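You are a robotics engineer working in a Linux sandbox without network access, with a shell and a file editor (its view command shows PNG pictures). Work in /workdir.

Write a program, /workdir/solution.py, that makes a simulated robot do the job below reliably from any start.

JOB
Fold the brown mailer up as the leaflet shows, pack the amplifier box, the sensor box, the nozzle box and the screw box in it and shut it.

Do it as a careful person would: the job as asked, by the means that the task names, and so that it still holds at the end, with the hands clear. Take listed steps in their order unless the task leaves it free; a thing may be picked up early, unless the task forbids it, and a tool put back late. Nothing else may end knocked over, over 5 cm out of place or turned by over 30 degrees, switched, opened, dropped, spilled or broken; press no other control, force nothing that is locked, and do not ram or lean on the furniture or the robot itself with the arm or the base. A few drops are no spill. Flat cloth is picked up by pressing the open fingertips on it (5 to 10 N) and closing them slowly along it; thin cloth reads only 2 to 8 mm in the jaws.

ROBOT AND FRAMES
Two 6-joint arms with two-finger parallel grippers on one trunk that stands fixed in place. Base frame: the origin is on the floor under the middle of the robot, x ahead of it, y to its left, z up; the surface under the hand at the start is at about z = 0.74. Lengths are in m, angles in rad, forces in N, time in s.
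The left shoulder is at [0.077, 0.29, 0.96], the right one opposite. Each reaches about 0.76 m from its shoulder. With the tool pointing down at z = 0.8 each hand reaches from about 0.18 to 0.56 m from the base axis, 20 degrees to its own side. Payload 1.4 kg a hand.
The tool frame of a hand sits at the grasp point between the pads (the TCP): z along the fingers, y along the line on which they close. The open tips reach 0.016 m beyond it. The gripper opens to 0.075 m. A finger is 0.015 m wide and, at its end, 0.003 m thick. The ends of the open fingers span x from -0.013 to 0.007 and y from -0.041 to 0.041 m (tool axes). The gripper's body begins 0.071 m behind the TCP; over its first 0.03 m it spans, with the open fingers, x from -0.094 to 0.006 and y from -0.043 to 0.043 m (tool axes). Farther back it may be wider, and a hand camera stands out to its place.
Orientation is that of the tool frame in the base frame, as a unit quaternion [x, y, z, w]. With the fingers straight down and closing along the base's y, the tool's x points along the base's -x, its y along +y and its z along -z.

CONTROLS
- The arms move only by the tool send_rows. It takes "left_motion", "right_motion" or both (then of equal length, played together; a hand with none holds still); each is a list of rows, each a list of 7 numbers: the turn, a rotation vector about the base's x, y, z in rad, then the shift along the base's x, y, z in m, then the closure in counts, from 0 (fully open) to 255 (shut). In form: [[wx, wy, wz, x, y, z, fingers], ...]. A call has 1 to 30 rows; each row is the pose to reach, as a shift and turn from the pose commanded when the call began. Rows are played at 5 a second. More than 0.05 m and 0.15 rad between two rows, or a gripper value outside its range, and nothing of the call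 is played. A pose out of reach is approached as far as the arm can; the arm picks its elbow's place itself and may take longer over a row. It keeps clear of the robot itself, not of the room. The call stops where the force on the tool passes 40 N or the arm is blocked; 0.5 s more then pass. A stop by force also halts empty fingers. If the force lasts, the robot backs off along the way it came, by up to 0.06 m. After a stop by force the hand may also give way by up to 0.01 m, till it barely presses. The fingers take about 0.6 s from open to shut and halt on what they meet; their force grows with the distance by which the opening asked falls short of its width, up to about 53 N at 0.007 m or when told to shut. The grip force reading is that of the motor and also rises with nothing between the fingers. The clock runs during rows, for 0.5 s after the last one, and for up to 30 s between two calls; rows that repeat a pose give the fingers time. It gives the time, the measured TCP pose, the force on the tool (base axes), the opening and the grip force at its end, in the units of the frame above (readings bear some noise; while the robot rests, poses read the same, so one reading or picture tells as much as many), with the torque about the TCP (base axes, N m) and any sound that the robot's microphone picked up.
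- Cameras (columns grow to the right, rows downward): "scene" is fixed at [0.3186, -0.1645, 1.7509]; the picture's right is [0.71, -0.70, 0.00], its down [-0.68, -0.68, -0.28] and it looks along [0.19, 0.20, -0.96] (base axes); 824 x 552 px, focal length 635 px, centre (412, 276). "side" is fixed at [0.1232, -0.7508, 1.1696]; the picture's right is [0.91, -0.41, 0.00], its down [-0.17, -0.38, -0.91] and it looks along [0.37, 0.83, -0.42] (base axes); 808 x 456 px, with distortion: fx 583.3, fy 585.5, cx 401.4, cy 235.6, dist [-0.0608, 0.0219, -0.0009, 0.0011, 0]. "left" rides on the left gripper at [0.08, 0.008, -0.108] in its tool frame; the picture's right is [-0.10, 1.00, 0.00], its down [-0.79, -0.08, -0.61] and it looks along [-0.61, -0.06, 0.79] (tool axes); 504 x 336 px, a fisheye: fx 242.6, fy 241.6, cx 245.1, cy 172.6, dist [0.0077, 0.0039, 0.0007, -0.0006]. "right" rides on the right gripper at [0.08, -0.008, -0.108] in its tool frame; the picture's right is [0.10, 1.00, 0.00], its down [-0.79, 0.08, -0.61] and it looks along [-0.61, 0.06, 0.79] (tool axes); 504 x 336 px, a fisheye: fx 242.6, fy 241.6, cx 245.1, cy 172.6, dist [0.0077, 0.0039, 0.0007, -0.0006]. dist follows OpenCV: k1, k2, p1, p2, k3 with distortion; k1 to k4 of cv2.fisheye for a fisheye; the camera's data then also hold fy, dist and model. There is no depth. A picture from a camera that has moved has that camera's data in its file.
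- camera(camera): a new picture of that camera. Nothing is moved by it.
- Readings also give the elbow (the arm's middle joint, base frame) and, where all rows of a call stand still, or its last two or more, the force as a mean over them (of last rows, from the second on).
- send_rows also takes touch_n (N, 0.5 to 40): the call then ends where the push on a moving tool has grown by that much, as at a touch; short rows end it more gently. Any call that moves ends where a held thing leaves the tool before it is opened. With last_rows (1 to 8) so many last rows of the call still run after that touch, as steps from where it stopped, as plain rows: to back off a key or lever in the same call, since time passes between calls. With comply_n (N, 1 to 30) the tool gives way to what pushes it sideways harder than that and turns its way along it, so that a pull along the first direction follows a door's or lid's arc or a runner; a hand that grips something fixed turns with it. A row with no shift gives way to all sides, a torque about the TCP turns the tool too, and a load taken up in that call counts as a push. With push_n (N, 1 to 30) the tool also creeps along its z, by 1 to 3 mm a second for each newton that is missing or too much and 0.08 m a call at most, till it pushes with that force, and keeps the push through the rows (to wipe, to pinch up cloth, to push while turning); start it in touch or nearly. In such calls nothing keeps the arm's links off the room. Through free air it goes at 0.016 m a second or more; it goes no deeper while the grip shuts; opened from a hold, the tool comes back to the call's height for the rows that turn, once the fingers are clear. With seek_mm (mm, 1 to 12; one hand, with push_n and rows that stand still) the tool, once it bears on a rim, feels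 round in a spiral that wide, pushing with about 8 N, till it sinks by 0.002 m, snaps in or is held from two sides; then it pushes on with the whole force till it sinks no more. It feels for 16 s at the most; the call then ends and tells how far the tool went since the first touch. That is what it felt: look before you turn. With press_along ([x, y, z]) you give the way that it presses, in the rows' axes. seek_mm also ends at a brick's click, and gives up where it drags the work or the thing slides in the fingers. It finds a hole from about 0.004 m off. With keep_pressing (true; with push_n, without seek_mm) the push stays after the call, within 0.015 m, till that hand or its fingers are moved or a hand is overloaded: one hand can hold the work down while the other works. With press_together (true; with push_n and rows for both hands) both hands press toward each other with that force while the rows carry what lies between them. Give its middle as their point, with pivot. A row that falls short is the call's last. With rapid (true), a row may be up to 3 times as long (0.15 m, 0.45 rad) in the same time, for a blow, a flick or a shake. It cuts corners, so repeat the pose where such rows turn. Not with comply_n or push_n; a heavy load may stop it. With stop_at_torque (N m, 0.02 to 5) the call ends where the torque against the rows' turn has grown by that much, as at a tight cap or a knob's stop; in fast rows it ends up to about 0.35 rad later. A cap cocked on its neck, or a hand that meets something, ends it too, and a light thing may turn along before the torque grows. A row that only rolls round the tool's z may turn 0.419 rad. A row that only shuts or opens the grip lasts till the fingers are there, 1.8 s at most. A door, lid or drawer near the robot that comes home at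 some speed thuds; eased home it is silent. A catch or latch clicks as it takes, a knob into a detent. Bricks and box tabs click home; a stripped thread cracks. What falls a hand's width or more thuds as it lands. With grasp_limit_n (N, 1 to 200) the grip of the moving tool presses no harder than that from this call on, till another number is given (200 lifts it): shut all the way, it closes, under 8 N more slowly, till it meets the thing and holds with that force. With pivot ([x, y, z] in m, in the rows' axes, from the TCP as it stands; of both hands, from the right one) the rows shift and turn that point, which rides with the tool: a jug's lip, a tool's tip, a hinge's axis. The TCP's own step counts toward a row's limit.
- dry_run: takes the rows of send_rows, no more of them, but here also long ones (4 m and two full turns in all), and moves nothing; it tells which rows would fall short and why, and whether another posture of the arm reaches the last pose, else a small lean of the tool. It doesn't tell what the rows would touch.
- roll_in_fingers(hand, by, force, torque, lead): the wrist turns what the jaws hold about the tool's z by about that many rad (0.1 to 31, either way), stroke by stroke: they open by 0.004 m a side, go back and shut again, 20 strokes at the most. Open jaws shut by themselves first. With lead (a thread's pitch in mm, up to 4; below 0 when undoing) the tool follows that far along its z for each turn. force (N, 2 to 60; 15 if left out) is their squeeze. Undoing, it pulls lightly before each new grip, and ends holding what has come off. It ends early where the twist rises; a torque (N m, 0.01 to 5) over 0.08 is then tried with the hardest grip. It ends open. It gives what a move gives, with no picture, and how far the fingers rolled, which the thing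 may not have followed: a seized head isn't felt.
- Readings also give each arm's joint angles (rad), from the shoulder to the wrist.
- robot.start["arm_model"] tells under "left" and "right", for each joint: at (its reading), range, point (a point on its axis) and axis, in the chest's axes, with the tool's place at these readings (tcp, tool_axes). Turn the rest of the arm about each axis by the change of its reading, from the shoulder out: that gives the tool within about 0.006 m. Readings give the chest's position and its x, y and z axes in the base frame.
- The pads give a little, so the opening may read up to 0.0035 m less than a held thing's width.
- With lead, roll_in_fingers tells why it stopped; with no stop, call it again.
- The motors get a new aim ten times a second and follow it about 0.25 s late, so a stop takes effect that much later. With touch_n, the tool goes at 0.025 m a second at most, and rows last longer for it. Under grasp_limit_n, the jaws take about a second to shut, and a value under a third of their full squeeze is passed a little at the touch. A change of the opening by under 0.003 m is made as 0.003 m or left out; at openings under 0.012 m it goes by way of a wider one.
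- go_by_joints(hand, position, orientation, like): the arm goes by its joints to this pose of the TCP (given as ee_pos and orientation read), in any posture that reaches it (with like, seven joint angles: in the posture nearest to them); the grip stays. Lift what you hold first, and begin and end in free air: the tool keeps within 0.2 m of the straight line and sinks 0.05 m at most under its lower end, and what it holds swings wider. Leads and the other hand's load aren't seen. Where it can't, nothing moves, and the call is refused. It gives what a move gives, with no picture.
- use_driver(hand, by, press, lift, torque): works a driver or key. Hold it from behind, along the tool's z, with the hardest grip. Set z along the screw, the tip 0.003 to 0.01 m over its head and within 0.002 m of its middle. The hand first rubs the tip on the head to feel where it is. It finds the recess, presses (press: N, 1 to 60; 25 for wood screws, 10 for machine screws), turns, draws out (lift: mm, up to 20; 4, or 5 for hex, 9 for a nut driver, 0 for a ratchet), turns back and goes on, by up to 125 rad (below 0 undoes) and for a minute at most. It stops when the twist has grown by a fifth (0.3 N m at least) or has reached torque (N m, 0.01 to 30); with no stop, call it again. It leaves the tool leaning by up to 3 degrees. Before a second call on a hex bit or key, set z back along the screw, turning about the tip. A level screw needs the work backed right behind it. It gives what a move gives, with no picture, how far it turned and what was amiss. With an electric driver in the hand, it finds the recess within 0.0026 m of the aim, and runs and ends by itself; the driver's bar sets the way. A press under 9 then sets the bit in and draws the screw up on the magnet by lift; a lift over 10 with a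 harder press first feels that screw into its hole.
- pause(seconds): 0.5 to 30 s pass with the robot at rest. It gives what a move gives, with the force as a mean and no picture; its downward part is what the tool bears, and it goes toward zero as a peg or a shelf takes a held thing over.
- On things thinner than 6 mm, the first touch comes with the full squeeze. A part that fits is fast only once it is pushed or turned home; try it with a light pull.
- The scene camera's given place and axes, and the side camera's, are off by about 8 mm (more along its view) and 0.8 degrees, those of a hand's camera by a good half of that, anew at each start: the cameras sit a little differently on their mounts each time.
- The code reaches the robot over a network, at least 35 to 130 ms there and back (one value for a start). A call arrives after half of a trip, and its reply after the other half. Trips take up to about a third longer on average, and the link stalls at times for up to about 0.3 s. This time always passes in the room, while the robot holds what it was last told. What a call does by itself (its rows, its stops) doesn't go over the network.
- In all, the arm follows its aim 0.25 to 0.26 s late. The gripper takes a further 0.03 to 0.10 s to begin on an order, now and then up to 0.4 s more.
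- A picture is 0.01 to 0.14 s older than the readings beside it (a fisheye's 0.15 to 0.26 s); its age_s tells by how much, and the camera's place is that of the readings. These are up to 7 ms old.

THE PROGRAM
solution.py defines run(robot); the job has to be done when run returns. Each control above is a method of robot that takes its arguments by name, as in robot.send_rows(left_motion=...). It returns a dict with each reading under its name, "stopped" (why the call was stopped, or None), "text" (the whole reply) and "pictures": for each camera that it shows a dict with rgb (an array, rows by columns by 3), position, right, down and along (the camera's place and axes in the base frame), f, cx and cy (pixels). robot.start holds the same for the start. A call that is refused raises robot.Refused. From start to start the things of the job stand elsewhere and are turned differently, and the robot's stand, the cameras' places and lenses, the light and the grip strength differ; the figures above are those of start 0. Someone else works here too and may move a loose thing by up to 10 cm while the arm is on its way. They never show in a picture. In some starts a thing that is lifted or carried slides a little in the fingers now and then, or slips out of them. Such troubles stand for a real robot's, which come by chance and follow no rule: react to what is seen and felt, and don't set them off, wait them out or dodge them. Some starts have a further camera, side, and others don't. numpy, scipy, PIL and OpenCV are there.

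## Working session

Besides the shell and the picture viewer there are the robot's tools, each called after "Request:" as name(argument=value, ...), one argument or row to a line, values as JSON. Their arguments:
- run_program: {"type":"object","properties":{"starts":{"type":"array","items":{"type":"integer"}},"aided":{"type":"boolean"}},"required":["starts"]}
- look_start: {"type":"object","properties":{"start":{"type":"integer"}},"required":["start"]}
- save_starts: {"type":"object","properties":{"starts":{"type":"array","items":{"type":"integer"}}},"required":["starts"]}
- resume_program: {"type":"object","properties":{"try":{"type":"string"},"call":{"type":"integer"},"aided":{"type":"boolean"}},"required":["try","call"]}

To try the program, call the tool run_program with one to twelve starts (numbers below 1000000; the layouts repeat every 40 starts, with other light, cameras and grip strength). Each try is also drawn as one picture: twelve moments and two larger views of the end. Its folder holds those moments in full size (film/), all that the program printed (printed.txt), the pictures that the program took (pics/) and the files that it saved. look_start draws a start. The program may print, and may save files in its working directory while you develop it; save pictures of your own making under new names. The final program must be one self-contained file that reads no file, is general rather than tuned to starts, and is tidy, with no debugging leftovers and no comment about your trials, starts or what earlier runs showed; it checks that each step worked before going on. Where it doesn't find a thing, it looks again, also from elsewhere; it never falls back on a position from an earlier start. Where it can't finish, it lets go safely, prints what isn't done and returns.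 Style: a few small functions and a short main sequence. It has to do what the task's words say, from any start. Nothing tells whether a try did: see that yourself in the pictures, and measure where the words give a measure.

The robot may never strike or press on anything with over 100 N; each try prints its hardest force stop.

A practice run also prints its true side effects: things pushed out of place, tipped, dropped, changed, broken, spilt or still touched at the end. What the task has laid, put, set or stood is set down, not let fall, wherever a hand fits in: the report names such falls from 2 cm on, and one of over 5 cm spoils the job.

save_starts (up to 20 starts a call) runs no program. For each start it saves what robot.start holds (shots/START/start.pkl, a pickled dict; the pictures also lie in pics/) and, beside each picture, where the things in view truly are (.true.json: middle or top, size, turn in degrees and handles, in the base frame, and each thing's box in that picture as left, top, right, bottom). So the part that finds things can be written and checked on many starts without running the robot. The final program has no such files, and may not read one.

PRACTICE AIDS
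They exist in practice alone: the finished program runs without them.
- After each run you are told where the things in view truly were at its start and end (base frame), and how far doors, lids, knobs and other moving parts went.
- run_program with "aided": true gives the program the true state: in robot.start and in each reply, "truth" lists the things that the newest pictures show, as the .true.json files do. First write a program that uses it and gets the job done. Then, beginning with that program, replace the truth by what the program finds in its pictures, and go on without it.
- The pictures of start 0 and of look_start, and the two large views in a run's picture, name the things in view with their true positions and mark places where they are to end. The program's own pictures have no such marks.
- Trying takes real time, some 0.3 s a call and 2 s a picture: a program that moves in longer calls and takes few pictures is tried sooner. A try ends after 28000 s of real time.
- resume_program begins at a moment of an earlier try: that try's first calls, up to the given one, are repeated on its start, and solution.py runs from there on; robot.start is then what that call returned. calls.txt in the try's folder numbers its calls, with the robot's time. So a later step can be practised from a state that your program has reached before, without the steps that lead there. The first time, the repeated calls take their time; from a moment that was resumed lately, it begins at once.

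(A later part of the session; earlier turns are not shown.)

```bash
cd /workdir && sed -n 621,1200p solution.py
```

```text
        camera, _ = fit_outline(view, camera, slide, 3, (30, 18))
        camera, agree = fit_outline(view, camera, nudge, 6, (14, 8, 4, 3, 2))
        if agree > 90:
            found.append((joints, camera))
    return found


def fit_arms(seen, blank):
    """Fit the blank's pose and both arms' errors to the sightings: the joints' offsets, a shift and
    a tilt of the shoulder, and the camera's seat. The shoulder makes up for most of the wrist's error."""
    def errors(arm, e):
        tilt = turn([*e[9:11], 0])
        base = pose(tilt, arm.points[1] - tilt @ arm.points[1] + e[6:9] + [0.235 * e[3], 0, 0])
        return e[:6] + [0.45 * e[4], 0, 0, 0, 0, 0], base, pose(turn(e[11:14]), e[14:]) @ arm.mount

    def residuals(x):
        place = flat(*x[:3])
        out = [(x[:3] - start) / [0.012, 0.012, 0.014]]
        for arm, e in zip(seen, x[3:].reshape(2, -1)):
            offset, base, lens = errors(arm, e)
            out.append(e / ERROR_SIZES)
            for joints, camera in seen[arm]:
                hand, told = place @ camera @ inverse(lens), base @ arm.chain(joints + offset)[0]
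                out += [(hand[:3, 3] - told[:3, 3]) / 0.0012, turn_of(hand[:3, :3] @ told[:3, :3].T) / 0.005]
        return np.concatenate(out)

    start = np.r_[blank[:2, 3], yaw_of(blank)]
    x = least_squares(residuals, np.r_[start, 0 * ERROR_SIZES, 0 * ERROR_SIZES], loss="soft_l1", f_scale=2).x
    for arm, e in zip(seen, x[3:].reshape(2, -1)):
        told = arm.goal_joints - arm.offset
        arm.offset, arm.base, arm.lens = errors(arm, e)
        arm.goal_joints = told + arm.offset
        arm.goal = arm.forward(arm.goal_joints)
    return flat(*x[:3])


def see_blank(hands):
    """A view from the scene camera and the flat blank's pose in it."""
    for back in (0, 0.04, 0.08):
        for arm in hands.both:
            hands.jump(arm, shifted(rest_pose(arm), [-back, back * arm.side, 0]))
        scene = View(hands.picture("scene"))
        blank = find_blank(scene)
        if blank is not None:
            return scene, blank
    raise Failed("the flat mailer was not found")


def calibrate(hands):
    """Use the blank as a target to correct the arms and the scene camera.
    Returns the scene camera's view and the blank's pose."""
    _, blank = see_blank(hands)
    for _ in range(3):
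        shots = {arm: survey(hands, arm, blank) for arm in hands.both}
        before, (scene, blank) = blank, see_blank(hands)
        if np.greater(gap(before, blank), [0.002, 0.01]).any():
            continue
        true_blank = blank
        for _ in range(3):
            seen = {arm: sightings(arm, shots[arm], true_blank) for arm in hands.both}
            true_blank = fit_arms(seen, blank)
        if min(map(len, seen.values())) >= 5:
            scene.T = true_blank @ fit_outline(scene, inverse(blank) @ scene.T, nudge, 6, (4, 3, 2))[0]
            return scene, true_blank
    raise Failed("the flat mailer was not seen well enough")


# ---------------------------------------------------------------- the mailer's panels

def mirrored(half):
    return half + [(u, -v) for u, v in reversed(half)]


def panel_table():
    """Each panel's parent, a point of its crease, its outward direction and its outline, in mm."""
    panels = {
        "floor": (None, (0, 0), (1, 0), mirrored([(-54, 93.2), (54, 93.2)])),
        "front": ("floor", (-54, 0), (-1, 0),
                  mirrored([(-101.5, 0.1), (-104, 6.5), (-111.7, 9.5), (-111.7, 90), (-54, 90)])),
        "back": ("floor", (54, 0), (1, 0), mirrored([(54, 90), (112, 90)])),
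        "lid": ("back", (112, 0), (1, 0), mirrored([(112, 82), (217, 82)])),
        "flap": ("lid", (217, 0), (1, 0), mirrored([(217, 78.5), (250, 78.5), (263.5, 73), (270, 58)]))}
    ear = [(57, 90), (57, 136), (61, 140.5), (94, 140.5), (108, 116), (110, 90)]
    for name, parent, hinge, corners in (
            ("front ear", "front", 90, [(-u, v) for u, v in ear]),
            ("back ear", "back", 90, ear),
            ("wing", "lid", 82, [(114.5, 82), (117, 94), (122, 104), (131, 114), (143, 123), (159, 132),
                                 (194, 132), (209.5, 84.5), (209.5, 82)]),
            ("outer", "floor", 93.2, [(-55.3, 93.2), (-55.3, 151.3), (55.3, 151.3), (55.3, 93.2)]),
            ("top", "outer", 151.3, [(-51.5, 151.3), (-51.5, 158.1), (51.5, 158.1), (51.5, 151.3)]),
            ("inner", "top", 158.1, [(-51.3, 158.1), (-48.8, 214.5), (48.8, 214.5), (51.3, 158.1)])):
        for side in (1, -1):
            panels[name, side] = (parent if parent in panels else (parent, side), (0, side * hinge), (0, side),
                                  [(u, side * v) for u, v in corners])
    return panels


PANELS = panel_table()
CORNERS = {name: MM * np.array([(u, v, z) for u, v in panel[3] for z in (0, 3)]) for name, panel in PANELS.items()}


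@lru_cache(maxsize=1000)
def crease(name, degrees):
    _, point, (du, dv), _ = PANELS[name]
    return about(np.r_[point, 1.5] * MM, [dv, -du, 0], np.radians(degrees))


class Mailer:
    """Where the mailer lies and how far each crease is bent, in degrees."""

    def __init__(self, place, angles=None):
        self.place, self.angles = place, {name: 0.0 for name in PANELS} | (angles or {})

    def bent(self, angles):
        return Mailer(self.place, self.angles | angles)

    def frame(self, name):
        """What takes a panel's points from where they lie in the flat blank to where they are."""
        parent = PANELS[name][0]
        return self.frame(parent) @ crease(name, self.angles[name]) if parent else self.place

    def solids(self):
        return [apply(self.frame(name), corners) for name, corners in CORNERS.items()]

    def point(self, name, u, v, z=0):
        return apply(self.frame(name), MM * np.array([u, v, z]))

    def outward(self, name):
        return self.frame(name)[:3, :2] @ PANELS[name][2]

    def normal(self, name):
        """The way a panel moves as it is folded."""
        return self.frame(name)[:3, 2]


# ---------------------------------------------------------------- finding things

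SIZES = {"amplifier": (84, 36), "sensor": (56, 38), "nozzle": (72, 28), "screw": (46, 34)}
COLOURS = {"amplifier": (175, 172, 168), "nozzle": (190, 155, 55), "screw": (50, 110, 65), "sensor": (45, 80, 145)}
GREY, BROWN, LABEL, PRINT = (118, 122, 128), (115, 88, 60), (190, 188, 184), (150, 148, 145)
BOX_HEIGHT = 0.018
POSTURES = LABEL_UP, ON_SIDE, LABEL_DOWN = range(3)
TABLE_SIZE = np.array([0.445, 0.85])
SQUARE = np.array([(1, 1), (1, -1), (-1, -1), (-1, 1)]) / 2


def radius(name):
    return MM * np.hypot(*SIZES[name]) / 2


def box_picture(name, posture, ground, yaw, slant, cell):
    """How a box looks in a plan at the height of its top, in which all else appears shifted along a slant."""
    length, width = MM * np.array(SIZES[name])
    half = int((radius(name) + 0.004) / cell)
    picture = np.full((4 * (2 * half + 1),) * 2 + (3,), ground, np.uint8)
    width, height = (BOX_HEIGHT, width) if posture == ON_SIDE else (width, BOX_HEIGHT)
    top, label, text = (SQUARE * (length, width) * share @ turn([0, 0, yaw])[:2, :2].T + (BOX_HEIGHT - height) * slant
                        for share in (1, 0.84, (0.7, 0.58)))
    faces = [(np.r_[top, top + height * slant], 0.65 * np.array(COLOURS[name])), (top, COLOURS[name])]
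    for corners, colour in faces + [(label, LABEL), (text, PRINT)] * (posture == LABEL_UP):
        hull = cv2.convexHull(np.int32(16 * (4 * (corners[:, ::-1] / cell + half) + 1.5)))
        cv2.fillConvexPoly(picture, hull, tuple(map(float, colour)), shift=4)
    return cv2.resize(picture, None, fx=0.25, fy=0.25, interpolation=cv2.INTER_AREA).astype(np.float32)


def tints(rgb):
    """Brightness and two colour differences, on a scale on which the light only adds a constant."""
    mix = np.float32([[0.3, 0.7, -0.6], [0.3, 0, 1.2], [0.3, -0.7, -0.6]])
    return np.log(cv2.GaussianBlur(rgb, (0, 0), 0.7) + 8) @ mix


def box_plan(view, table, xs, ys):
    """A plan at the height of the boxes' tops, made plain where the picture does not show the table."""
    plan, shown = (view.plan(image, xs, ys, TABLE + BOX_HEIGHT) for image in (view.rgb, np.ones_like(view.grey)))
    x, y, z = view.T[:3, 3]
    (near, right), (_, left) = table
    stretch = (z - TABLE) / (z - TABLE - BOX_HEIGHT)
    shown *= np.outer(x + stretch * (xs - x) > near + 0.005,
                      np.abs(y + stretch * (ys - y) - (left + right) / 2) < (left - right) / 2 - 0.005)
    return tints(np.float32(np.where(shown[..., None] > 0.99, plan, np.median(plan[shown >= shown.max()], 0))))


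def match_box(view, table, name, posture, ground, low, high, cell, yaws):
    """The pose in a rectangle of the table at which the picture looks most like a box, and how much so."""
    border = radius(name) + 0.005
    xs, ys = (np.arange(a - border, b + border, cell) for a, b in zip(low, high))
    plan, sight = box_plan(view, table, xs, ys), view.T[:3, 3] - np.r_[np.add(low, high) / 2, TABLE]
    best = -1, None
    for yaw in yaws:
        picture = box_picture(name, posture, ground, yaw, sight[:2] / sight[2], cell)
        near = cv2.dilate(np.uint8((picture != ground).any(2)), np.ones((2 * round(0.004 / cell) + 1,) * 2))
        scores = cv2.matchTemplate(plan, tints(picture), cv2.TM_CCOEFF_NORMED, mask=near if ground == BROWN else None)
        _, score, _, (j, i) = cv2.minMaxLoc(np.nan_to_num(scores, posinf=0))
        if score > best[0]:
            best = score, flat(xs[i + len(picture) // 2], ys[j + len(picture) // 2], yaw)
    return best


def find_box(view, table, name, low, high, ground=GREY, postures=POSTURES):
    """How well a box is seen, and its pose. One that has slipped out of the fingers may lie in any posture."""
    best = -1, None
    for posture in postures:
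        if best[0] < 0.72:
            match = partial(match_box, view, table, name, posture, ground)
            _, box = match(low, high, 0.003, np.radians(np.arange(0, 180, 10)))
            yaws = yaw_of(box) + np.radians(np.arange(-12, 13, 1.5))
            score, box = match(box[:2, 3] - 0.005, box[:2, 3] + 0.005, MM, yaws)
            best = max(best, (score - 0.15 * (posture != LABEL_UP), box), key=lambda found: found[0])
    return best


def rises(grey):
    """How much a plan's brightness rises at each of its rows."""
    rise = np.clip(np.log(grey[4:] + 4) - np.log(grey[:-4] + 4), -0.5, 0.5)
    return np.pad((rise * (grey[4:] * grey[:-4] > 0)).mean(1), 2)


def find_table(grey, view, blank):
    """The table's part before the leaflet, as its near right and its far left corner."""
    cell, (x, y) = 0.002, blank[:2, 3]
    deep, wide = np.int32(np.round(TABLE_SIZE / cell))
    xs = x + np.arange(-0.3, TABLE_SIZE[0], cell)
    edge, foot = (rises(view.plan(grey, xs, y + np.arange(-half, half, cell))) for half in (0.38, 0.15))
    near = xs[np.argmax(edge[:-deep] + 0.3 * foot[deep:])]
    ys = y + np.arange(-0.6, 0.6, cell)
    sides = rises(view.plan(grey, near + np.arange(0.03, 0.55, cell), ys).T)
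    right = ys[np.argmax(sides[:-wide] - sides[wide:])]
    return np.array([near, right]), np.array([near, right]) + TABLE_SIZE


def work_places(table, blank):
    """Where the mailer is folded: first with its lid to one side, then with it away from the robot."""
    (near, right), (_, left) = table
    side = np.sign(blank[1, 0])
    y = np.clip([-0.06 * side, 0], right + 0.25, left - 0.25)
    return flat(np.clip(near + 0.19, 0.39, 0.44), y[0], side * np.pi / 2), flat(max(0.39, near + 0.1), y[1], 0)


def cover(view, solids, zoom=1):
    """The pixels that these convex solids hide."""
    mask = np.zeros(np.multiply(view.grey.shape, zoom), np.uint8)
    pixels = np.int32(16 * np.clip(zoom * view.project(np.concatenate(solids)) - 0.5, -5000, 5000))
    for corners in np.split(pixels, np.cumsum([len(solid) for solid in solids])[:-1]):
        cv2.fillConvexPoly(mask, cv2.convexHull(corners), 1, shift=4)
    return mask


def filled(card):
    """Count what is enclosed by card as card."""
    outlines, _ = cv2.findContours(np.uint8(card > 0), cv2.RETR_EXTERNAL, cv2.CHAIN_APPROX_SIMPLE)
    inside = cv2.drawContours(np.zeros(card.shape, np.uint8), outlines, -1, 1, cv2.FILLED)
    return np.where(cv2.erode(inside, np.ones((5, 5))), 1, card)


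def fit_mailer(view, card, expected, first):
    """Shift, turn and bend the expected mailer till it covers the card in the picture and nothing else.
    Returns how well it does so, and the mailer."""
    loose = [name for name in PANELS if "ear" in name[0]]
    names = ["back", "lid"] + loose
    names += [name for name in PANELS if name not in names and name != "floor"]
    if expected.angles["inner", 1] == expected.angles["inner", -1] == 90:
        names = ["back", "lid", "flap", ("wing", 1), ("wing", -1)]
    cost = np.array([1, 1, 2] + [0.3 if name in loose else {"lid": 1.5, "back": 10}.get(name, 4) for name in names])
    moves = list(np.eye(len(cost)))
    moves.insert(5, moves[3] - moves[4])
    card = cv2.resize(card, None, fx=2, fy=2)

    def shape(x):
        return Mailer(expected.place @ pose(turn([0, 0, x[2] / 150]), [x[0] * MM, x[1] * MM, 0]),
                      expected.angles | {name: expected.angles[name] + by for name, by in zip(names, x[3:])})

    def score(x):
        solids = shape(x).solids()
        if min(solid[:, 2].min() for solid in solids) < TABLE - 0.0015:
            return -np.inf
        mask = cover(view, solids, 2)
        return cv2.mean(card, mask)[0] * cv2.countNonZero(mask) / 4 - cost @ np.abs(x)

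    x = np.zeros(len(cost))
    best = score(x)
    for count, steps in (first, (10, (12, 6, 3, 1.5)), (None, (6, 3, 1.5, 0.7))):
        for step in steps:
            before = -np.inf
            while best > before + 3:
                before = best
                for move, by in product(moves[:count], (step, -step)):
                    while (new := score(x + by * move)) > best:
                        x, best = x + by * move, new
    return best, shape(x)


def search_mailer(view, card, place, shapes):
    """The best fit among these shapes and the share of the card that it explains. The search widens as
    long as that share is small. The first shape is the likeliest."""
    far, area, fits = (64, 32, 16, 8, 4, 2), max(1.0, card[card > 0].sum()), []
    searches = [(0, (6, (4, 2)), 0.95), (0, (3, far), 0.95), (0, (2, far[:4]), 0.88)]
    for yaw, first, enough in searches + [(yaw, (3, far), 0.88) for yaw in (40, -40, 80, -80)]:
        for angles in shapes:
            score, mailer = fit_mailer(view, card, Mailer(turned(place, yaw), angles), first)
            fits.append((score / area + 0.005 * (angles is shapes[0]), mailer))
        share, mailer = max(fits, key=lambda fit: fit[0])
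        if share > enough:
            break
    return share, mailer


def card_between(view, table, card):
    """For each pixel 1 where it is as brown as card and -1 where it is as grey as the table."""
    return np.float32(np.clip(4 * (view.brown - (table + card) / 2) / (card - table), -1, 1))


class Eye:
    """The calibrated scene camera, and what it has learnt of the room from its first picture."""

    def __init__(self, hands, view, blank):
        self.hands, self.T = hands, view.T
        self.table = low, high = find_table(view.grey * self.free(view), view, blank)
        self.places = work_places(self.table, blank)
        corners = (low + high + [0.2, 0]) / 2 + SQUARE * (high - low + [0.17, -0.03])
        top = cover(view, [np.c_[corners, np.full(4, TABLE)]]) > 0
        card = cover(view, Mailer(blank).solids())
        self.brown = np.median(view.brown[top & (card == 0)]), np.median(view.brown[card > 0])
        self.dark = np.where(top, -1.0, 0.5) * np.median(view.grey[card > 0])
        drawings = np.uint8(self.card(view) > -0.3) > cv2.dilate(card, np.ones((7, 7)))
        self.plain = 1 - cv2.dilate(np.uint8(drawings), np.ones((3, 3)))

    def free(self, view):
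        return 1 - cover(view, [solid for arm in self.hands.both for solid in arm.solids()])

    def card(self, view):
        return np.float32(np.clip((view.grey - self.dark) / 15, -1, card_between(view, *self.brown)))

    def view(self, arm=None):
        if arm:
            self.hands.pause()
            return View(self.hands.picture(arm.name), arm.true_pose() @ arm.lens)
        return View(self.hands.picture("scene"), self.T)

    def side_look(self, arm, place):
        """A slanting view from a hand's camera, and where it shows card against the table."""
        T = pose(attitude(-90 * arm.side, 27, -90 * arm.side), place[:3, 3] + [0, 0.17 * arm.side, 0.185])
        self.hands.travel({arm: [(T, OPEN)]})
        view = self.view(arm)
        park(self.hands, arm)
        low, high = self.table
        top = cover(view, [np.array(list(product(*np.linspace(low + 0.01, high - 0.01, 12).T, [TABLE])))]) > 0
        top &= view.grey > 0.35 * np.median(view.grey[top])
        table = np.median(view.brown[top])
        return view, top * card_between(view, table, max(table + 0.08, np.percentile(view.brown[top], 97)))

    def mailer(self, place, *shapes, from_side=False):
        """The mailer as it lies now, sought from this place. The hands' cameras look for it if the
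        scene camera fails, or if the lid's height matters and cannot be told from above."""
        for arm in (None, *self.hands.both):
            if arm:
                view, card = self.side_look(arm, place)
            else:
                view = self.view()
                card = self.card(view) * self.plain * self.free(view)
            share, mailer = search_mailer(view, filled(card), place, shapes)
            if share > 0.78 and (arm or not from_side or mailer.angles["lid"] < -5):
                return mailer
        raise Failed("the mailer does not look as it should")

    def boxes(self, names, least=0.6):
        """Where these boxes are on the table. The hands' cameras look for what the scene camera misses."""
        found, (low, high) = {}, self.table
        for x, arm in [(None, None), *product((0.29, 0.45), self.hands.both)]:
            if arm:
                self.hands.travel({arm: [pose(attitude(0, 5, 0), [x, 0.25 * arm.side, 1.0])]})
            view = self.view(arm)
            if arm:
                park(self.hands, arm)
            matches = {name: find_box(view, self.table, name, low, high + [0.1, 0], GREY,
                                      POSTURES if name in names else [LABEL_UP])
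                       for name in SIZES.keys() - found.keys()}
            for name, (score, box) in sorted(matches.items(), key=lambda match: -match[1][0]):
                if score > least and all(gap(box, other)[0] > 0.025 for other in found.values()):
                    found[name] = box
            if found.keys() >= set(names):
                break
        return {name: found[name] for name in names if name in found}

    def packed(self, mailer, name):
        """Whether a box is seen inside the mailer."""
        middle, reach = mailer.place[:2, 3], np.array([0.04, 0.07])
        score, _ = find_box(self.view(), self.table, name, middle - reach, middle + reach, BROWN, [LABEL_UP])
        return score > 0.62


# ---------------------------------------------------------------- folding

DOWN = np.array([0, 0, -1.0])


def at(frame, x, y, z, yaw=0, lean=0, toward=0, pad=0.0):
    """A hand's pose in a frame, in mm and degrees. With pad, the place is that of the point so
    far along the closing line, as a rule one fingertip."""
    return frame @ pose(attitude(yaw, lean, toward), MM * np.array([x, y, z])) @ pose(p=[0, -pad * MM, 0])


def along(frame, *force):
    return frame[:3, :3] @ np.array(force, float)


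def turned(frame, degrees):
    return frame @ pose(turn([0, 0, np.radians(degrees)]))


def above(T, height):
    return shifted(T, [0, 0, height * MM])


def at_least(T, height):
    """A pose, raised if it is less than this high over the table."""
    return shifted(T, [0, 0, max(0.0, TABLE + height - T[2, 3])])


def landing(T):
    """The last centimetre of a way down, in steps short enough for a soft touch."""
    return [above(T, height) for height in (14, 11, 8, 5, 2.5, 0)]


def edge_lift(hands, arm, R, shapes, panel, spot, hinge, squeeze, opening=OPEN, speed=0.07, presses=(4, 6, 9)):
    """Bear on a flat panel's edge with the open hand's outer pad and carry it up through these shapes.
    If the finger rides over the edge, it tries again and presses harder on the table."""
    def hand(shape, out=0.0):
        return pose(R, shape.point(panel, *spot) + out * MM * shape.outward(panel) - R[:, 1] * arm.side * opening / 2)

    first, beside, inward = shapes[0], hand(shapes[0], 7), -shapes[0].outward(panel)
    rise = [(hand(shape, -2), squeeze * unit((hinge - shape.point(panel, *spot)) * [1, 1, 0.6]))
            for shape in shapes[1:]]
    for press in presses:
        follow(hands, {arm: [(above(beside, 50), opening, SLACK), *landing(beside), press * DOWN, beside,
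                             (hand(first), 0.6 * squeeze * inward + press * DOWN), hand(first),
                             (hand(first, -2), squeeze * inward + (press - 1) * DOWN)]})
        if (arm.true_pose() - arm.goal)[:3, 3] @ inward < 0.016:
            break
    hands.move({arm: rise + [SLACK, hand(shapes[3], 25)]}, speed=speed)


def follow(hands, paths, speed=0.07):
    """Go to the paths' beginnings briskly and follow them with care."""
    hands.travel({arm: path[:1] for arm, path in paths.items()})
    hands.move({arm: path[1:] for arm, path in paths.items()}, speed=speed)


def keep_up(hands, arm, steps, push, least, most):
    """Take the fingers through steps against a crease, each a pose, an opening and the pushed panel's frame.
    The joints are soft, so the push, counted in that frame, is adjusted till the fingers keep up."""
    for T, opening, frame in steps:
        for _ in range(4):
            hands.move({arm: [(T, opening, along(frame, *push))]}, speed=0.07)
            lag = (T - arm.true_pose())[:3, 3] @ frame[:3, :3]
            push, before = np.clip(push + 180 * lag, least, most), push
            if np.linalg.norm(push - before) < 1:
                break
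        check(lag[2] < 0.015, "the card does not give way")


def tip_in(mailer, arm):
    """Where the fingertips are in the mailer's frame, in mm."""
    return apply(inverse(mailer.place), arm.true_pose()[:3, 3]) / MM


def check_pinch(arm):
    check(0.001 < arm.width < 0.006, "the card is not between the fingers")


def press_path(T, push):
    return [(above(T, 70), SHUT), *landing(T), push]


def drag(hands, points, places, force=7):
    """Press each hand's shut fingers on a point of the mailer and take it through these places."""
    paths = {}
    for arm, point in points.items():
        R = attitude(-90 * arm.side, 20, -90 * arm.side)
        track = [pose(R, apply(place, np.r_[point, CARD + MM])) for place in places]
        down = np.array([0, 0, -force])
        paths[arm] = press_path(track[0], down)
        paths[arm] += [(B, down + 0.55 * force * unit(B[:3, 3] - A[:3, 3])) for A, B in zip(track, track[1:])]
        paths[arm] += [track[-1], down, SLACK, above(track[-1], 70)]
    follow(hands, paths, 0.08)


SPOTS = MM * np.array([(u, side * v) for u, v in ((-83, 115), (83, 115), (0, 135), (0, 180), (175, 105), (240, 50))
                       for side in (1, -1)])


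def stroke(hands, start, goal, near):
    """Drag the flat blank from one place toward another. The fingers hold best on small panels
    far from the middle."""
    places = [between(start, goal, t) for t in np.linspace(0, 1, 7)]
    tracks = np.array([apply(place, np.c_[SPOTS, np.zeros(len(SPOTS))]) for place in places])
    beyond = np.maximum(0, near - tracks[..., 0].min(0)) + np.maximum(0, tracks[..., 0].max(0) - 0.56)
    drag(hands, {arm: SPOTS[np.argmax((arm.side * tracks[..., 1]).min(0) - 10 * beyond)] for arm in hands.both}, places)


def touch(shape, panel, spot, R, force=0, friction=0):
    """A waypoint on which shut fingers push a panel on, sliding toward its crease against friction."""
    return pose(R, shape.point(panel, *spot)), force * (shape.normal(panel) - friction * shape.outward(panel))


def back_off(T, by):
    return T @ pose(p=[0, 0, -by * MM])


# ---------------------------------------------------------------- back and front wall, lid to one side

# The wall's angle, the hand's lean, its push and the share of that which goes into friction.
FLATTEN = [(140, 27, 13, 0.45), (147, 22, 22, 0.45)]
EASE = [(138, 27, 6, 0.45), (125, 35, 2, 0.45), (105, 45, 0, 0), (80, 55, 0, 0), (55, 58, 0, 0)]


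def lid_and_front_hand(hands, mailer):
    return (hands.left, hands.right) if mailer.place[1, 0] > 0 else (hands.right, hands.left)


def facing(mailer, yaw, lean, toward):
    """A hand's attitude, counted from the mailer's axis that points away from the robot."""
    return turned(mailer.place, -90 * np.sign(mailer.place[1, 0]))[:3, :3] @ attitude(yaw, lean, toward)


def leaning_in(mailer, arm, lean):
    return facing(mailer, 0, lean, -90 * arm.side)


def wall_arc(mailer, arm, wall, spot, rows):
    return [touch(mailer.bent({wall: angle}), wall, spot, leaning_in(mailer, arm, lean), force, friction)
            for angle, lean, force, friction in rows]


def push_round(hands, mailer, arm, wall, spot, angles):
    """Push a wall round its crease."""
    shapes = {angle: mailer.bent({wall: angle}) for angle in angles}
    steps = [(pose(leaning_in(mailer, arm, np.interp(angle, [85, 135], [60, 45])), shape.point(wall, *spot)),
              SHUT, shape.frame(wall)) for angle, shape in shapes.items()]
    keep_up(hands, arm, steps, (0, 0, 2), (-5, 0, 0), (5, 0, 15))


def flatten_wall(hands, mailer, arm, wall, spot):
    """Press a wall down and keep it there till its crease has set."""
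    hands.move({arm: wall_arc(mailer, arm, wall, spot, FLATTEN)}, speed=0.04)
    hands.pause(20)
    hands.move({arm: wall_arc(mailer, arm, wall, spot, EASE)}, speed=0.07)
    hands.move({arm: [back_off(arm.goal, 60), shifted(back_off(arm.goal, 60), [0, 0.12 * arm.side, 0])]}, speed=0.15)


def swing_lid(hands, mailer, arm):
    """Raise the tuck flap's edge off the table, take the flap and swing the lid and back wall up by it."""
    shapes = [mailer.bent({"back": min(0.3 * a, 5), "lid": a - min(0.3 * a, 5), "flap": min(0.3 * a, 7)})
              for a in (0, 3, 7, 12, 18, 24, 30, 36, 40)]
    hinge = mailer.point("back", 54, 0, 1.5)
    edge_lift(hands, arm, leaning_in(mailer, arm, 7), shapes, "flap", (270, 0), hinge, 10.5, speed=0.1)
    R = leaning_in(mailer, arm, 60)
    ready, under = (pose(R, mailer.point("floor", u, 0, 6) - arm.side * R[:, 1] * 0.0275) for u in (290, 242))
    hands.move({arm: [(above(ready, 45), 0.055), above(ready, 15)]})
    hands.move({arm: [ready, under]}, speed=0.04)

    def swung(back, lid, force=1):
        shape = mailer.bent({"back": back, "lid": lid})
        return (pose(leaning_in(mailer, arm, max(18, 90 - back - lid)), shape.point("flap", 237, 0, 1.5)),
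                force * (3 * shape.normal("flap") + 2 * shape.outward("flap")))

    swing = [swung(10, 14, 0), swung(25, 15), swung(45, 15), swung(75, 12)]
    hands.move({arm: [(swung(8, 12)[0], 0.015), SHUT, *swing]}, speed=0.1)
    check_pinch(arm)
    hands.move({arm: [swung(45, 12, 0), 0.05, back_off(swung(45, 12)[0], 70)]})


def bend_lid_back(hands, mailer, arm):
    """While the back wall is held down, push the lid up and back, so that it will stand clear of the opening."""
    R = leaning_in(mailer, arm, 58)
    path = [touch(mailer.bent({"back": 138, "lid": angle}), "lid", (207, 0), R, force)
            for angle, force in ((10, 0), (-15, 0), (-40, -2.5))]
    hands.move({arm: [SLACK, back_off(arm.goal, 90), *path]})
    hands.pause(10)
    hands.move({arm: [(back_off(arm.goal, 170), SLACK)]})
```

```bash
cd /workdir && sed -n 1201,1600p solution.py
```

```text
def fold_back(hands, mailer):
    arm, holder = lid_and_front_hand(hands, mailer)
    lying, mailer = mailer.angles["back"] < 18, Mailer(mailer.place)
    spot = pose(leaning_in(mailer, holder, 58), mailer.point("floor", -10, 0, 4))
    follow(hands, {holder: press_path(spot, along(mailer.place, 5, 0, -15))})
    if lying:
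        swing_lid(hands, mailer, arm)
    way_under = [wall_arc(mailer, arm, "back", (u, 0), [(angle, lean, 0, 0)])[0][0]
                 for u, angle, lean in ((304, 25, 50), (224, 10, 60), (109, 28, 60))]
    follow(hands, {arm: [(way_under[0], SHUT), *way_under[1:]]}, 0.15)
    push_round(hands, mailer, arm, "back", (104, 0), range(40, 131, 15))
    hands.move({arm: wall_arc(mailer, arm, "back", (104, 0), [(138, 30, 15, 0.45)])})
    bend_lid_back(hands, mailer, holder)
    flatten_wall(hands, mailer, arm, "back", (104, 0))


def under_front(mailer, arm, *places):
    """The way of a finger through these distances from the front wall's crease and angles over the table."""
    return [wall_arc(mailer, arm, "front", (-54 - distance, 30 * arm.side), [(angle, 60, 0, 0)])[0]
            for distance, angle in places]


def prop_front(hands, mailer, lifter, arm):
    """Lift the mailer by its tuck flap and lower it with its front wall on a finger."""
    slope = 90 - mailer.angles["back"] - mailer.angles["lid"]
    R = turn(mailer.place[:3, 1] * np.radians(slope)) @ facing(mailer, 0, 10, 0)
    grip = pose(R, mailer.point("flap", 240, 0, 1.5))
    down = shifted(grip, along(mailer.place, -0.018, 0, 0.004))
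    hands.travel({lifter: [(above(back_off(grip, 50), 20), OPEN)],
                  arm: [(*under_front(mailer, arm, (110, 25))[0], SHUT)]})
    hands.move({lifter: [grip, SHUT, grip]})
    check_pinch(lifter)
    try:
        hands.move({lifter: [above(grip, 25), above(down, 80)]})
        hands.move({arm: under_front(mailer, arm, (85, 7), (32, 16))}, speed=0.06)
    finally:
        hands.move({lifter: [down, 0.03, OPEN, back_off(down, 60)]})


def hold_inside(hands, mailer, arm, u):
    """Press on the floor, from above the lid."""
    T, middle = (pose(facing(mailer, 0, 34, 0), mailer.point("floor", at_u, 10 * arm.side, 4)) for at_u in (u, 0))
    hands.travel({arm: [(above(middle, 230), SHUT), above(middle, 90), above(T, 34)]})
    hands.move({arm: [above(T, 28), above(T, 23), above(T, 18), *landing(T), 17 * DOWN]}, speed=0.07)


def start_front(hands, mailer):
    """Bend the front wall so far that it stays half up. This needs the floor held close to it."""
    holder, arm = lid_and_front_hand(hands, mailer)
    prop_front(hands, Mailer(mailer.place, {name: mailer.angles[name] for name in ("back", "lid")}), holder, arm)
    mailer = Mailer(shifted(mailer.place, along(mailer.place, 0.006, 0, 0)))
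    hold_inside(hands, mailer, holder, -20)
    push_round(hands, mailer, arm, "front", (-97, 30 * arm.side), range(20, 81, 15))
    hands.move({arm: under_front(mailer, arm, (46, 50), (46, 22), (110, 22))})
    hands.move({holder: [SLACK, above(holder.goal, 230)]})


def fold_front(hands, mailer):
    holder, arm = lid_and_front_hand(hands, mailer)
    mailer, spot = Mailer(mailer.place), (-100, 30 * arm.side)
    hold_inside(hands, mailer, holder, 9)
    follow(hands, {arm: [(*under_front(mailer, arm, (110, 22))[0], SHUT),
                         *under_front(mailer, arm, (85, 12), (46, 15))]})
    push_round(hands, mailer, arm, "front", spot, range(40, 131, 15))
    hands.move({arm: wall_arc(mailer, arm, "front", spot, [(139, 44, 13, 0.45)])}, speed=0.07)
    check(tip_in(mailer, arm)[2] > 10, "the finger has slid down the front wall")
    hands.move({holder: [SLACK, above(holder.goal, 230)]})
    flatten_wall(hands, mailer, arm, "front", (-105, 30 * arm.side))


def carry(hands, mailer, place, arm):
    """Lift the mailer by its tuck flap and set it down at this place."""
    def grip(share):
        shape = Mailer(between(mailer.place, place, share), mailer.angles)
        return shape.frame("flap") @ pose(turn([0, np.radians(87), 0]) @ attitude(-90 * arm.side, 67, -90 * arm.side),
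                                          MM * np.array([243, 40 * arm.side, 1.5]))

    hands.travel({arm: [(above(back_off(grip(0), 30), 50), OPEN)]})
    hands.move({arm: [grip(0), SHUT, grip(0)]})
    check_pinch(arm)
    try:
        hands.move({arm: [above(grip(share), 55) for share in (0, 0.33, 0.66, 1)]}, carrying=True)
    finally:
        down = shifted(arm.goal, [0, 0, grip(1)[2, 3] + 0.003 - arm.goal[2, 3]])
        hands.move({arm: [down, 0.03, OPEN, above(back_off(down, 60), 40)]})


# ---------------------------------------------------------------- ears and side walls, lid away from the robot

def astride(mailer, side, inward, forward):
    """The attitude of a hand that comes from one side, with its closing line across the side wall."""
    return mailer.place[:3, :3] @ turn([-side * np.radians(inward), 0, 0]) @ attitude(0, forward, 0)


def aside(mailer, T, side, v=230, z=170):
    """A pose moved out to one side of the mailer and up."""
    u = apply(inverse(mailer.place), T[:3, 3])[0]
    return pose(T[:3, :3], apply(mailer.place, [u, side * v * MM, z * MM]))


def hold_floor(hands, mailer, arm, opening):
    """Press on the floor with spread fingers, which also keep the front and back wall from leaning in."""
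    T = at(mailer.place, 0, 24 * arm.side, 4, -90 * arm.side, 40, -90 * arm.side)
    hands.travel({arm: [(aside(mailer, T, arm.side), SHUT), above(back_off(T, 60), 70), above(T, 25)]})
    arm.way_out = [SLACK, above(T, 8), 0.02, above(back_off(T, 60), 70), aside(mailer, T, arm.side)]
    hands.move({arm: [above(T, 18), opening, *landing(T), 15 * DOWN]}, speed=0.07)


EAR_ARCS = {"front ear": [(-70, 90, 35, 90), (-30, 90, 35, 90), (15, 90, 35, 90), (60, 90, 38, 90), (95, 90, 42, 90),
                          (118, 90, 45, 85), (138, 90, 45, 80)],
            "back ear": [(-72, 0, 58, 90), (-30, 0, 58, 90), (15, 0, 58, 88), (60, 20, 56, 80), (95, 50, 54, 70),
                         (118, 72, 52, 63), (136, 82, 49, 59)]}


def fold_ear(hands, mailer, arm, name):
    """Come in behind an ear and push it round. The farther off the mailer lies, the more the fingers
    point away from the robot at a back ear, so that the arm is never stretched."""
    side, ear = arm.side, (name, arm.side)
    end = 1 if name == "back ear" else -1
    slant = np.interp(mailer.place[0, 3], [0.38, 0.47], [3, 26]) * (end > 0)
    path = []
    for angle, yaw, lean, toward in EAR_ARCS[name]:
        R = mailer.place[:3, :3] @ attitude(-yaw * side, lean, -min(toward, 90 - slant) * side)
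        path.append(touch(mailer.bent({ear: angle}), ear, (74 * end, 129 * side), R, 2 * (angle > -50)))
    first, last = shifted(path[0][0], along(mailer.place, 14 * end + 0.35 * slant, 4 * side, 0) * MM), path[3][0]
    outside = shifted(aside(mailer, first, side, 210, 110), along(mailer.place, -0.04 * (end > 0), 0, 0))
    hands.move({arm: [(outside, SHUT), aside(mailer, first, side, 170, 40), first]}, speed=0.15)
    hands.move({arm: path}, speed=0.08)
    hands.pause(15)
    hands.move({arm: [(path[-2][0], SLACK), path[-3][0], last]}, speed=0.06)
    hands.move({arm: [aside(mailer, last, side, 150, 45), aside(mailer, last, side, 200, 110)]}, speed=0.15)


def fold_ears(hands, mailer, arm):
    mailer, holder = Mailer(mailer.place, {"front": 82, "back": 82}), hands.other(arm)
    hold_floor(hands, mailer, holder, 0.071)
    for name in EAR_ARCS:
        fold_ear(hands, mailer, arm, name)
    leave(hands, holder)


def right_walls(hands, mailer, arm):
    """Push the front and the back wall up till their ears stand on the floor."""
    side = arm.side
    for wall, end, yaw, lean in (("front", -1, 90, 40), ("back", 1, 0, 68)):
        R = mailer.place[:3, :3] @ attitude(-yaw * side, lean, -90 * side)
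        ready, near, home = (touch(mailer.bent({wall: angle}), wall, (90 * end, 76 * side), R, force)
                             for angle, force in ((45, 0), (75, 0), (94, 4)))
        first = shifted(ready[0], along(mailer.place, 0.005 * end, 0, 0.008))
        outside, beside = aside(mailer, first, side, 200, 110), aside(mailer, first, side, 140, 50)
        hands.move({arm: [(outside, SHUT), beside, first]}, speed=0.15)
        hands.move({arm: [near, home, home[0], (first, SLACK)]}, speed=0.05)
        hands.move({arm: [beside, outside]}, speed=0.15)


def rolled(mailer, side, outer, bend):
    return mailer.bent({("outer", side): outer, ("top", side): bend / 2, ("inner", side): bend / 2})


def lift_side(hands, mailer, arm):
    """Carry the side flap's edge up twice, so that it stays raised."""
    side = arm.side
    for top, squeeze, presses in ((38, 9.5, (4, 6, 9)), (46, 9, (3,))):
        shapes = [rolled(mailer, side, a - min(0.3 * a, 8), 2 * min(0.3 * a, 8))
                  for a in (0, 4, 9, 15, 22, 30, 38, 46) if a <= top]
        edge_lift(hands, arm, astride(mailer, side, 9, 16), shapes, ("inner", side), (-8, side * 214.5),
                  mailer.point("floor", -8, side * 93, 1.5), squeeze, 0.045, presses=presses)


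# The three creases' angles, how far from the last one the upper fingertip pushes, the opening,
# the hand's lean inward and forward, and the push.
HOOK = [(2, 0, 0, 66, 0, 52, 5, 0), (2, 0, 0, 40, 0, 54, 5, 0), (6, 0, 0, 18, 0, 56, 8, 0),
        (20, 3, 6, 18, 0, 58, 10, 2), (40, 5, 10, 18, 10, 58, 14, 2.5), (65, 5, 10, 18, 35, 58, 18, 3),
        (88, 8, 10, 18, 45, 58, 22, 4)]
TUCK = [(90, 25, 12, 18, 45, 56, 24, 8), (90, 50, 12, 18, 45, 48, 26, 8.5), (90, 75, 12, 18, 45, 35, 26, 9),
        (90, 95, 15, 19, 45, 22, 26, 9.5), (90, 92, 45, 24, 42, 8, 30, 5.5)]


def side_path(mailer, side, rows):
    path, inner = [], ("inner", side)
    for *angles, reach, opening, lean, forward, force in rows:
        shape = mailer.bent(dict(zip((("outer", side), ("top", side), inner), angles)))
        R = astride(mailer, side, lean, forward)
        tip = shape.point(inner, 0, side * (158 + reach))
        path.append((pose(R, tip + R[:, 1] * side * opening * MM / 2), opening * MM, force * shape.normal(inner)))
    return path


def tuck_side(hands, mailer, arm):
    """Roll the side flap over the ears. If the front or back wall is in its way, the other hand spreads them."""
    path = side_path(mailer, arm.side, HOOK + TUCK)
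    first = shifted(path[0][0], along(mailer.place, 0, 0.012 * arm.side, 0))
    hands.travel({arm: [(above(first, 40), SHUT), above(first, 12)]})
    hands.move({arm: path[:-2]}, speed=0.07)
    for spread in (0.04, 0.054, 0.064):
        hands.move({arm: [path[-3], *path[-3:]], hands.other(arm): [spread]}, speed=0.07)
        if tip_in(mailer, arm)[2] < 48:
            return
    raise Failed("the inner wall does not go in")


def seat_wall(hands, mailer, arm):
    """Pinch the double wall so lightly that it can still slide, and press on it with the palm
    till its tabs click into the floor."""
    def hand(u, z, forward):
        return pose(astride(mailer, arm.side, 0, forward), apply(mailer.place, MM * np.array([u, 90 * arm.side, z])))

    home, clicks = hand(42, 16, 52), hands.clicks
    hands.move({arm: [(hand(18, 32, 40), 0.042, SLACK), hand(42, 28, 52), hand(42, 19, 52)],
                hands.other(arm): [0.04]}, speed=0.05)
    arm.bearing = PALM
    hands.move({arm: [0.006, SLACK, SLACK]})
    for opening in (8.3, 7.5, 8.8, 6.8, 8, 9.3, 6):
        hands.move({arm: [(home, 4 * DOWN), 0.014, home, opening * MM, home, home, 22 * DOWN, *[home] * 6]})
        hands.move({arm: [0.014, home]})
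        if hands.clicks > clicks + 1:
            break
    hands.move({arm: [(hand(42, 20, 52), SLACK), 0.04, hand(10, 85, 40), aside(mailer, hand(0, 0, 30), arm.side)]})
    arm.bearing = FINGERTIPS


def roll_side(hands, mailer, arm, clicks):
    """Fold one side wall, unless its tabs have been heard since there were so many clicks."""
    if hands.clicks > clicks:
        return
    side, holder, seen, mailer = arm.side, hands.other(arm), mailer.angles, Mailer(mailer.place)
    hold_floor(hands, mailer, holder, 0.04)
    hands.move({holder: [along(mailer.place, 0, 4 * side, -17)]})
    if seen["outer", side] < 28:
        if seen["inner", -side] < 45:
            right_walls(hands, mailer, arm)
        lift_side(hands, mailer, arm)
    tuck_side(hands, mailer, arm)
    seat_wall(hands, mailer, arm)
    leave(hands, holder)
    check(hands.clicks > clicks, "the tabs have not clicked in")


# ---------------------------------------------------------------- the small boxes

# For each box: how it is turned in the hand, the hand's lean, and its way in as u, v and height in mm.
# On its way the sensor box pushes the amplifier box aside.
SLOTS = {"amplifier": (0, 28, [(0, 34, 18), (2, 34, 0)]),
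         "sensor": (90, 36, [(10, -23, 18), (10, -23, 6), (12, -12, 6), (12, -1, 6), (27, -2, 4), (27, -2, 0)]),
         "nozzle": (0, 28, [(2, -57, 20), (2, -57, 9), (2, -47, 7), (2, -47, 0)]),
         "screw": (90, 19, [(-14, 0, 24), (-19, 0, 0)])}
GRIP_HEIGHT = 3


def by_joints(arm, T, start=None):
    """Waypoints for a long way through free air, on which no joint winds up against its stop."""
    first, last = arm.solve(arm.goal if start is None else start)[0], arm.solve(T, arm.home)[0]
    ends = [arm.forward(q) for q in (first, last)]
    shares = np.linspace(0, 1, 2 + int(np.abs(last - first).max() / 0.3))[1:-1]
    return [pose(arm.forward(first + t * (last - first))[:3, :3], between(*ends, t)[:3, 3]) for t in shares] + [T]


def reaches(arm, T, margin):
    near = np.linalg.norm(apply(T, [-0.044, 0, -0.18]) - arm.points[1]) < 0.57 - 0.15 * margin
    return near and all(reach_margin(arm, above(T, height)) > margin for height in (0, 80))


def hold(turned_by, lean):
    """A hand's pose in a box's frame."""
    return at(turned(np.eye(4), turned_by), 0, 0, GRIP_HEIGHT, 0, lean, 0)


def span(name, turned_by):
    return MM * SIZES[name][turned_by % 180 == 0]


def packing_holds(name):
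    turned_by, lean, _ = SLOTS[name]
    return [(turned_by + flip, lean) for flip in (0, 180)]


def any_holds(name):
    turns = [SLOTS[name][0] + by for by in (0, 180, 90, 270) if span(name, SLOTS[name][0] + by) < 0.06]
    return [(turned_by, lean) for lean in (28, 10, 45, 56, -8, -22) for turned_by in turns]


def grips(hands, box, holds, skews=(0,), margins=(0.15,)):
    """The arms that reach a box with one of these holds, the nearer one first. A box that is
    taken askew turns straight between the fingers."""
    arms = sorted(hands.both, key=lambda arm: -arm.side * box[1, 3])
    for skew, margin, arm, held in product(skews, margins, arms, holds):
        if reaches(arm, turned(box, skew) @ hold(*held), margin):
            yield arm, held, turned(box, skew) @ hold(*held)


def has_box(arm, width):
    """Whether the fingers hold a box of this width, or one that stands on its side."""
    return arm.opening == SHUT and min(abs(arm.width - width), abs(arm.width - BOX_HEIGHT)) < 0.005


def take_box(hands, eye, arm, name, box, grip, width):
    """Pick a box up, if it is still there when the hand arrives."""
    hands.travel({arm: [(arm.goal, min(OPEN, width + 0.03))] + by_joints(arm, above(grip, 80)) + [above(grip, 45)]})
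    score, seen = find_box(eye.view(arm), eye.table, name, box[:2, 3] - 0.02, box[:2, 3] + 0.02)
    check(score > 0.45 and gap(seen, box)[0] < 0.014, "the box has been moved")
    grip = shifted(grip, 0.35 * (seen - box)[:3, 3])
    hands.move({arm: [above(grip, 30), above(grip, 20), above(grip, 10), above(grip, 4), grip]})
    hands.move({arm: [SHUT, grip, grip, grip]}, grasp_limit_n=22)
    check(has_box(arm, width), "the fingers have missed the box")
    hands.move({arm: [above(grip, 80)]}, carrying=True)


def put_box(hands, arm, width, way, via):
    """Carry a box to the beginning of a way down, follow that and let go."""
    for T in (*via, above(way[0], 62)):
        hands.travel({arm: by_joints(arm, T)}, carrying=True)
        check(has_box(arm, width), "the box has slipped out")
    hands.move({arm: [above(way[0], 25)]}, speed=0.1, carrying=True)
    hands.move({arm: [*way, 1.5 * DOWN]}, speed=0.045, carrying=True)
    arm.opening = arm.width - 0.002
    hands.move({arm: [width + 0.005, (way[-1], SLACK), above(way[-1], 14), above(way[-1], 85)]}, grasp_limit_n=200)


def straight_down(T):
    return [above(T, 18), T]


def move_box(hands, eye, arm, name, box, grip, width, way, via=()):
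    """Take a box and put it down elsewhere. If the way is barred, it goes back to where it was."""
    try:
        take_box(hands, eye, arm, name, box, grip, width)
        put_box(hands, arm, width, way, via)
    finally:
        if has_box(arm, width):
            put_box(hands, arm, width, straight_down(grip), [at_least(arm.goal, 0.09), *via])
    for T in via:
        hands.travel({arm: [T]})


def outline(place, corners):
    return apply(place, np.c_[corners, np.zeros(len(corners))])[:, :2]


def rectangle(place, first, last, half):
    return outline(place, MM * np.array([(first, half), (last, half), (last, -half), (first, -half)]))


def busy_zones(blank, sideways, upright):
    """The parts of the table over which the mailer or the hands pass while it is folded."""
    dragged = partial(between, blank, sideways)
    zones = [outline(pose(dragged(t)[:3, :3], dragged(min(1, t + ahead))[:3, 3]), OUTLINE)
             for t in np.linspace(0, 1, 10) for ahead in (0, 0.3)]
    zones += [rectangle(between(sideways, upright, t), -90, 90, 220) for t in np.linspace(0, 1, 5)]
    zones += [rectangle(sideways, -200, 340, 55), rectangle(shifted(sideways, [0.055, 0, 0]), -255, 0, 75)]
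    return zones + [rectangle(upright, -70, 70, 320), rectangle(upright, 0, 300, 150)]


def room(zones, point):
    return -max(within(zone, point) for zone in zones)


def parking_places(eye, zones, name, boxes):
    """Spots on the table that are clear of the zones and of the other boxes, the best first."""
    low, high = eye.table
    middle = flat(high[0], (low[1] + high[1]) / 2, 0)
    zones = zones + [rectangle(middle, -20, 300, 200)]
    spots = []
    for spot in product(np.arange(low[0] + 0.06, high[0] + 0.1, 0.02), np.arange(low[1] + 0.055, high[1] - 0.05, 0.02)):
        free = min([room(zones, np.array(spot))] + [np.linalg.norm(box[:2, 3] - spot) - radius(other) - 0.01
                                                   for other, box in boxes.items() if other != name]) - radius(name)
        if free > -0.02:
            spots.append((0.05 * np.linalg.norm(boxes[name][:2, 3] - spot) - min(free, 0.02), spot))
    return [spot for _, spot in sorted(spots)]


def set_aside(hands, eye, name, box, spots):
    """Move a box to the first of these spots that the hand reaches and from where it can be packed."""
    options = list(islice(grips(hands, box, any_holds(name), (0, 15, -15, 30, -30), (0.12, 0.05)), 4))
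    for spot, (arm, held, grip), yaw in product(spots, options, (0, 40, -40)):
        goal = flat(*spot, np.radians(yaw - held[0]))
        if (arm.side * spot[1] > -0.15 and reaches(arm, goal @ hold(*held), 0.12)
                and any(grips(hands, goal, packing_holds(name), margins=(0.2,)))):
            way = straight_down(goal @ hold(*held))
            return attempt(hands, move_box, eye, arm, name, box, grip, span(name, held[0]), way)
    raise Failed(f"there is no place for the {name} box")


def in_the_way(hands, zones, boxes):
    return [name for name, box in boxes.items() if room(zones, box[:2, 3]) < radius(name)
            or not any(grips(hands, box, packing_holds(name)))]


def stow(hands, eye, mailer, name, box):
    """Put a box in its place in the mailer, or first to where the hand can take it as it has to."""
    for arm, held, grip in grips(hands, box, packing_holds(name), (0, 15, -15), (0.15, 0.06)):
        way = [at(mailer.place, u, v, CARD / MM + GRIP_HEIGHT + height, 0, held[1], 0)
               for u, v, height in SLOTS[name][2]]
        via = pose(way[0][:3, :3], apply(mailer.place, [-0.015, 0.23 * arm.side, 0.1]))
        return attempt(hands, move_box, eye, arm, name, box, grip, span(name, held[0]), way, [via])
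    boxes = eye.boxes(list(SLOTS)[list(SLOTS).index(name):]) | {name: box}
    set_aside(hands, eye, name, box, parking_places(eye, [rectangle(mailer.place, -100, 300, 170)], name, boxes))
    return False
```

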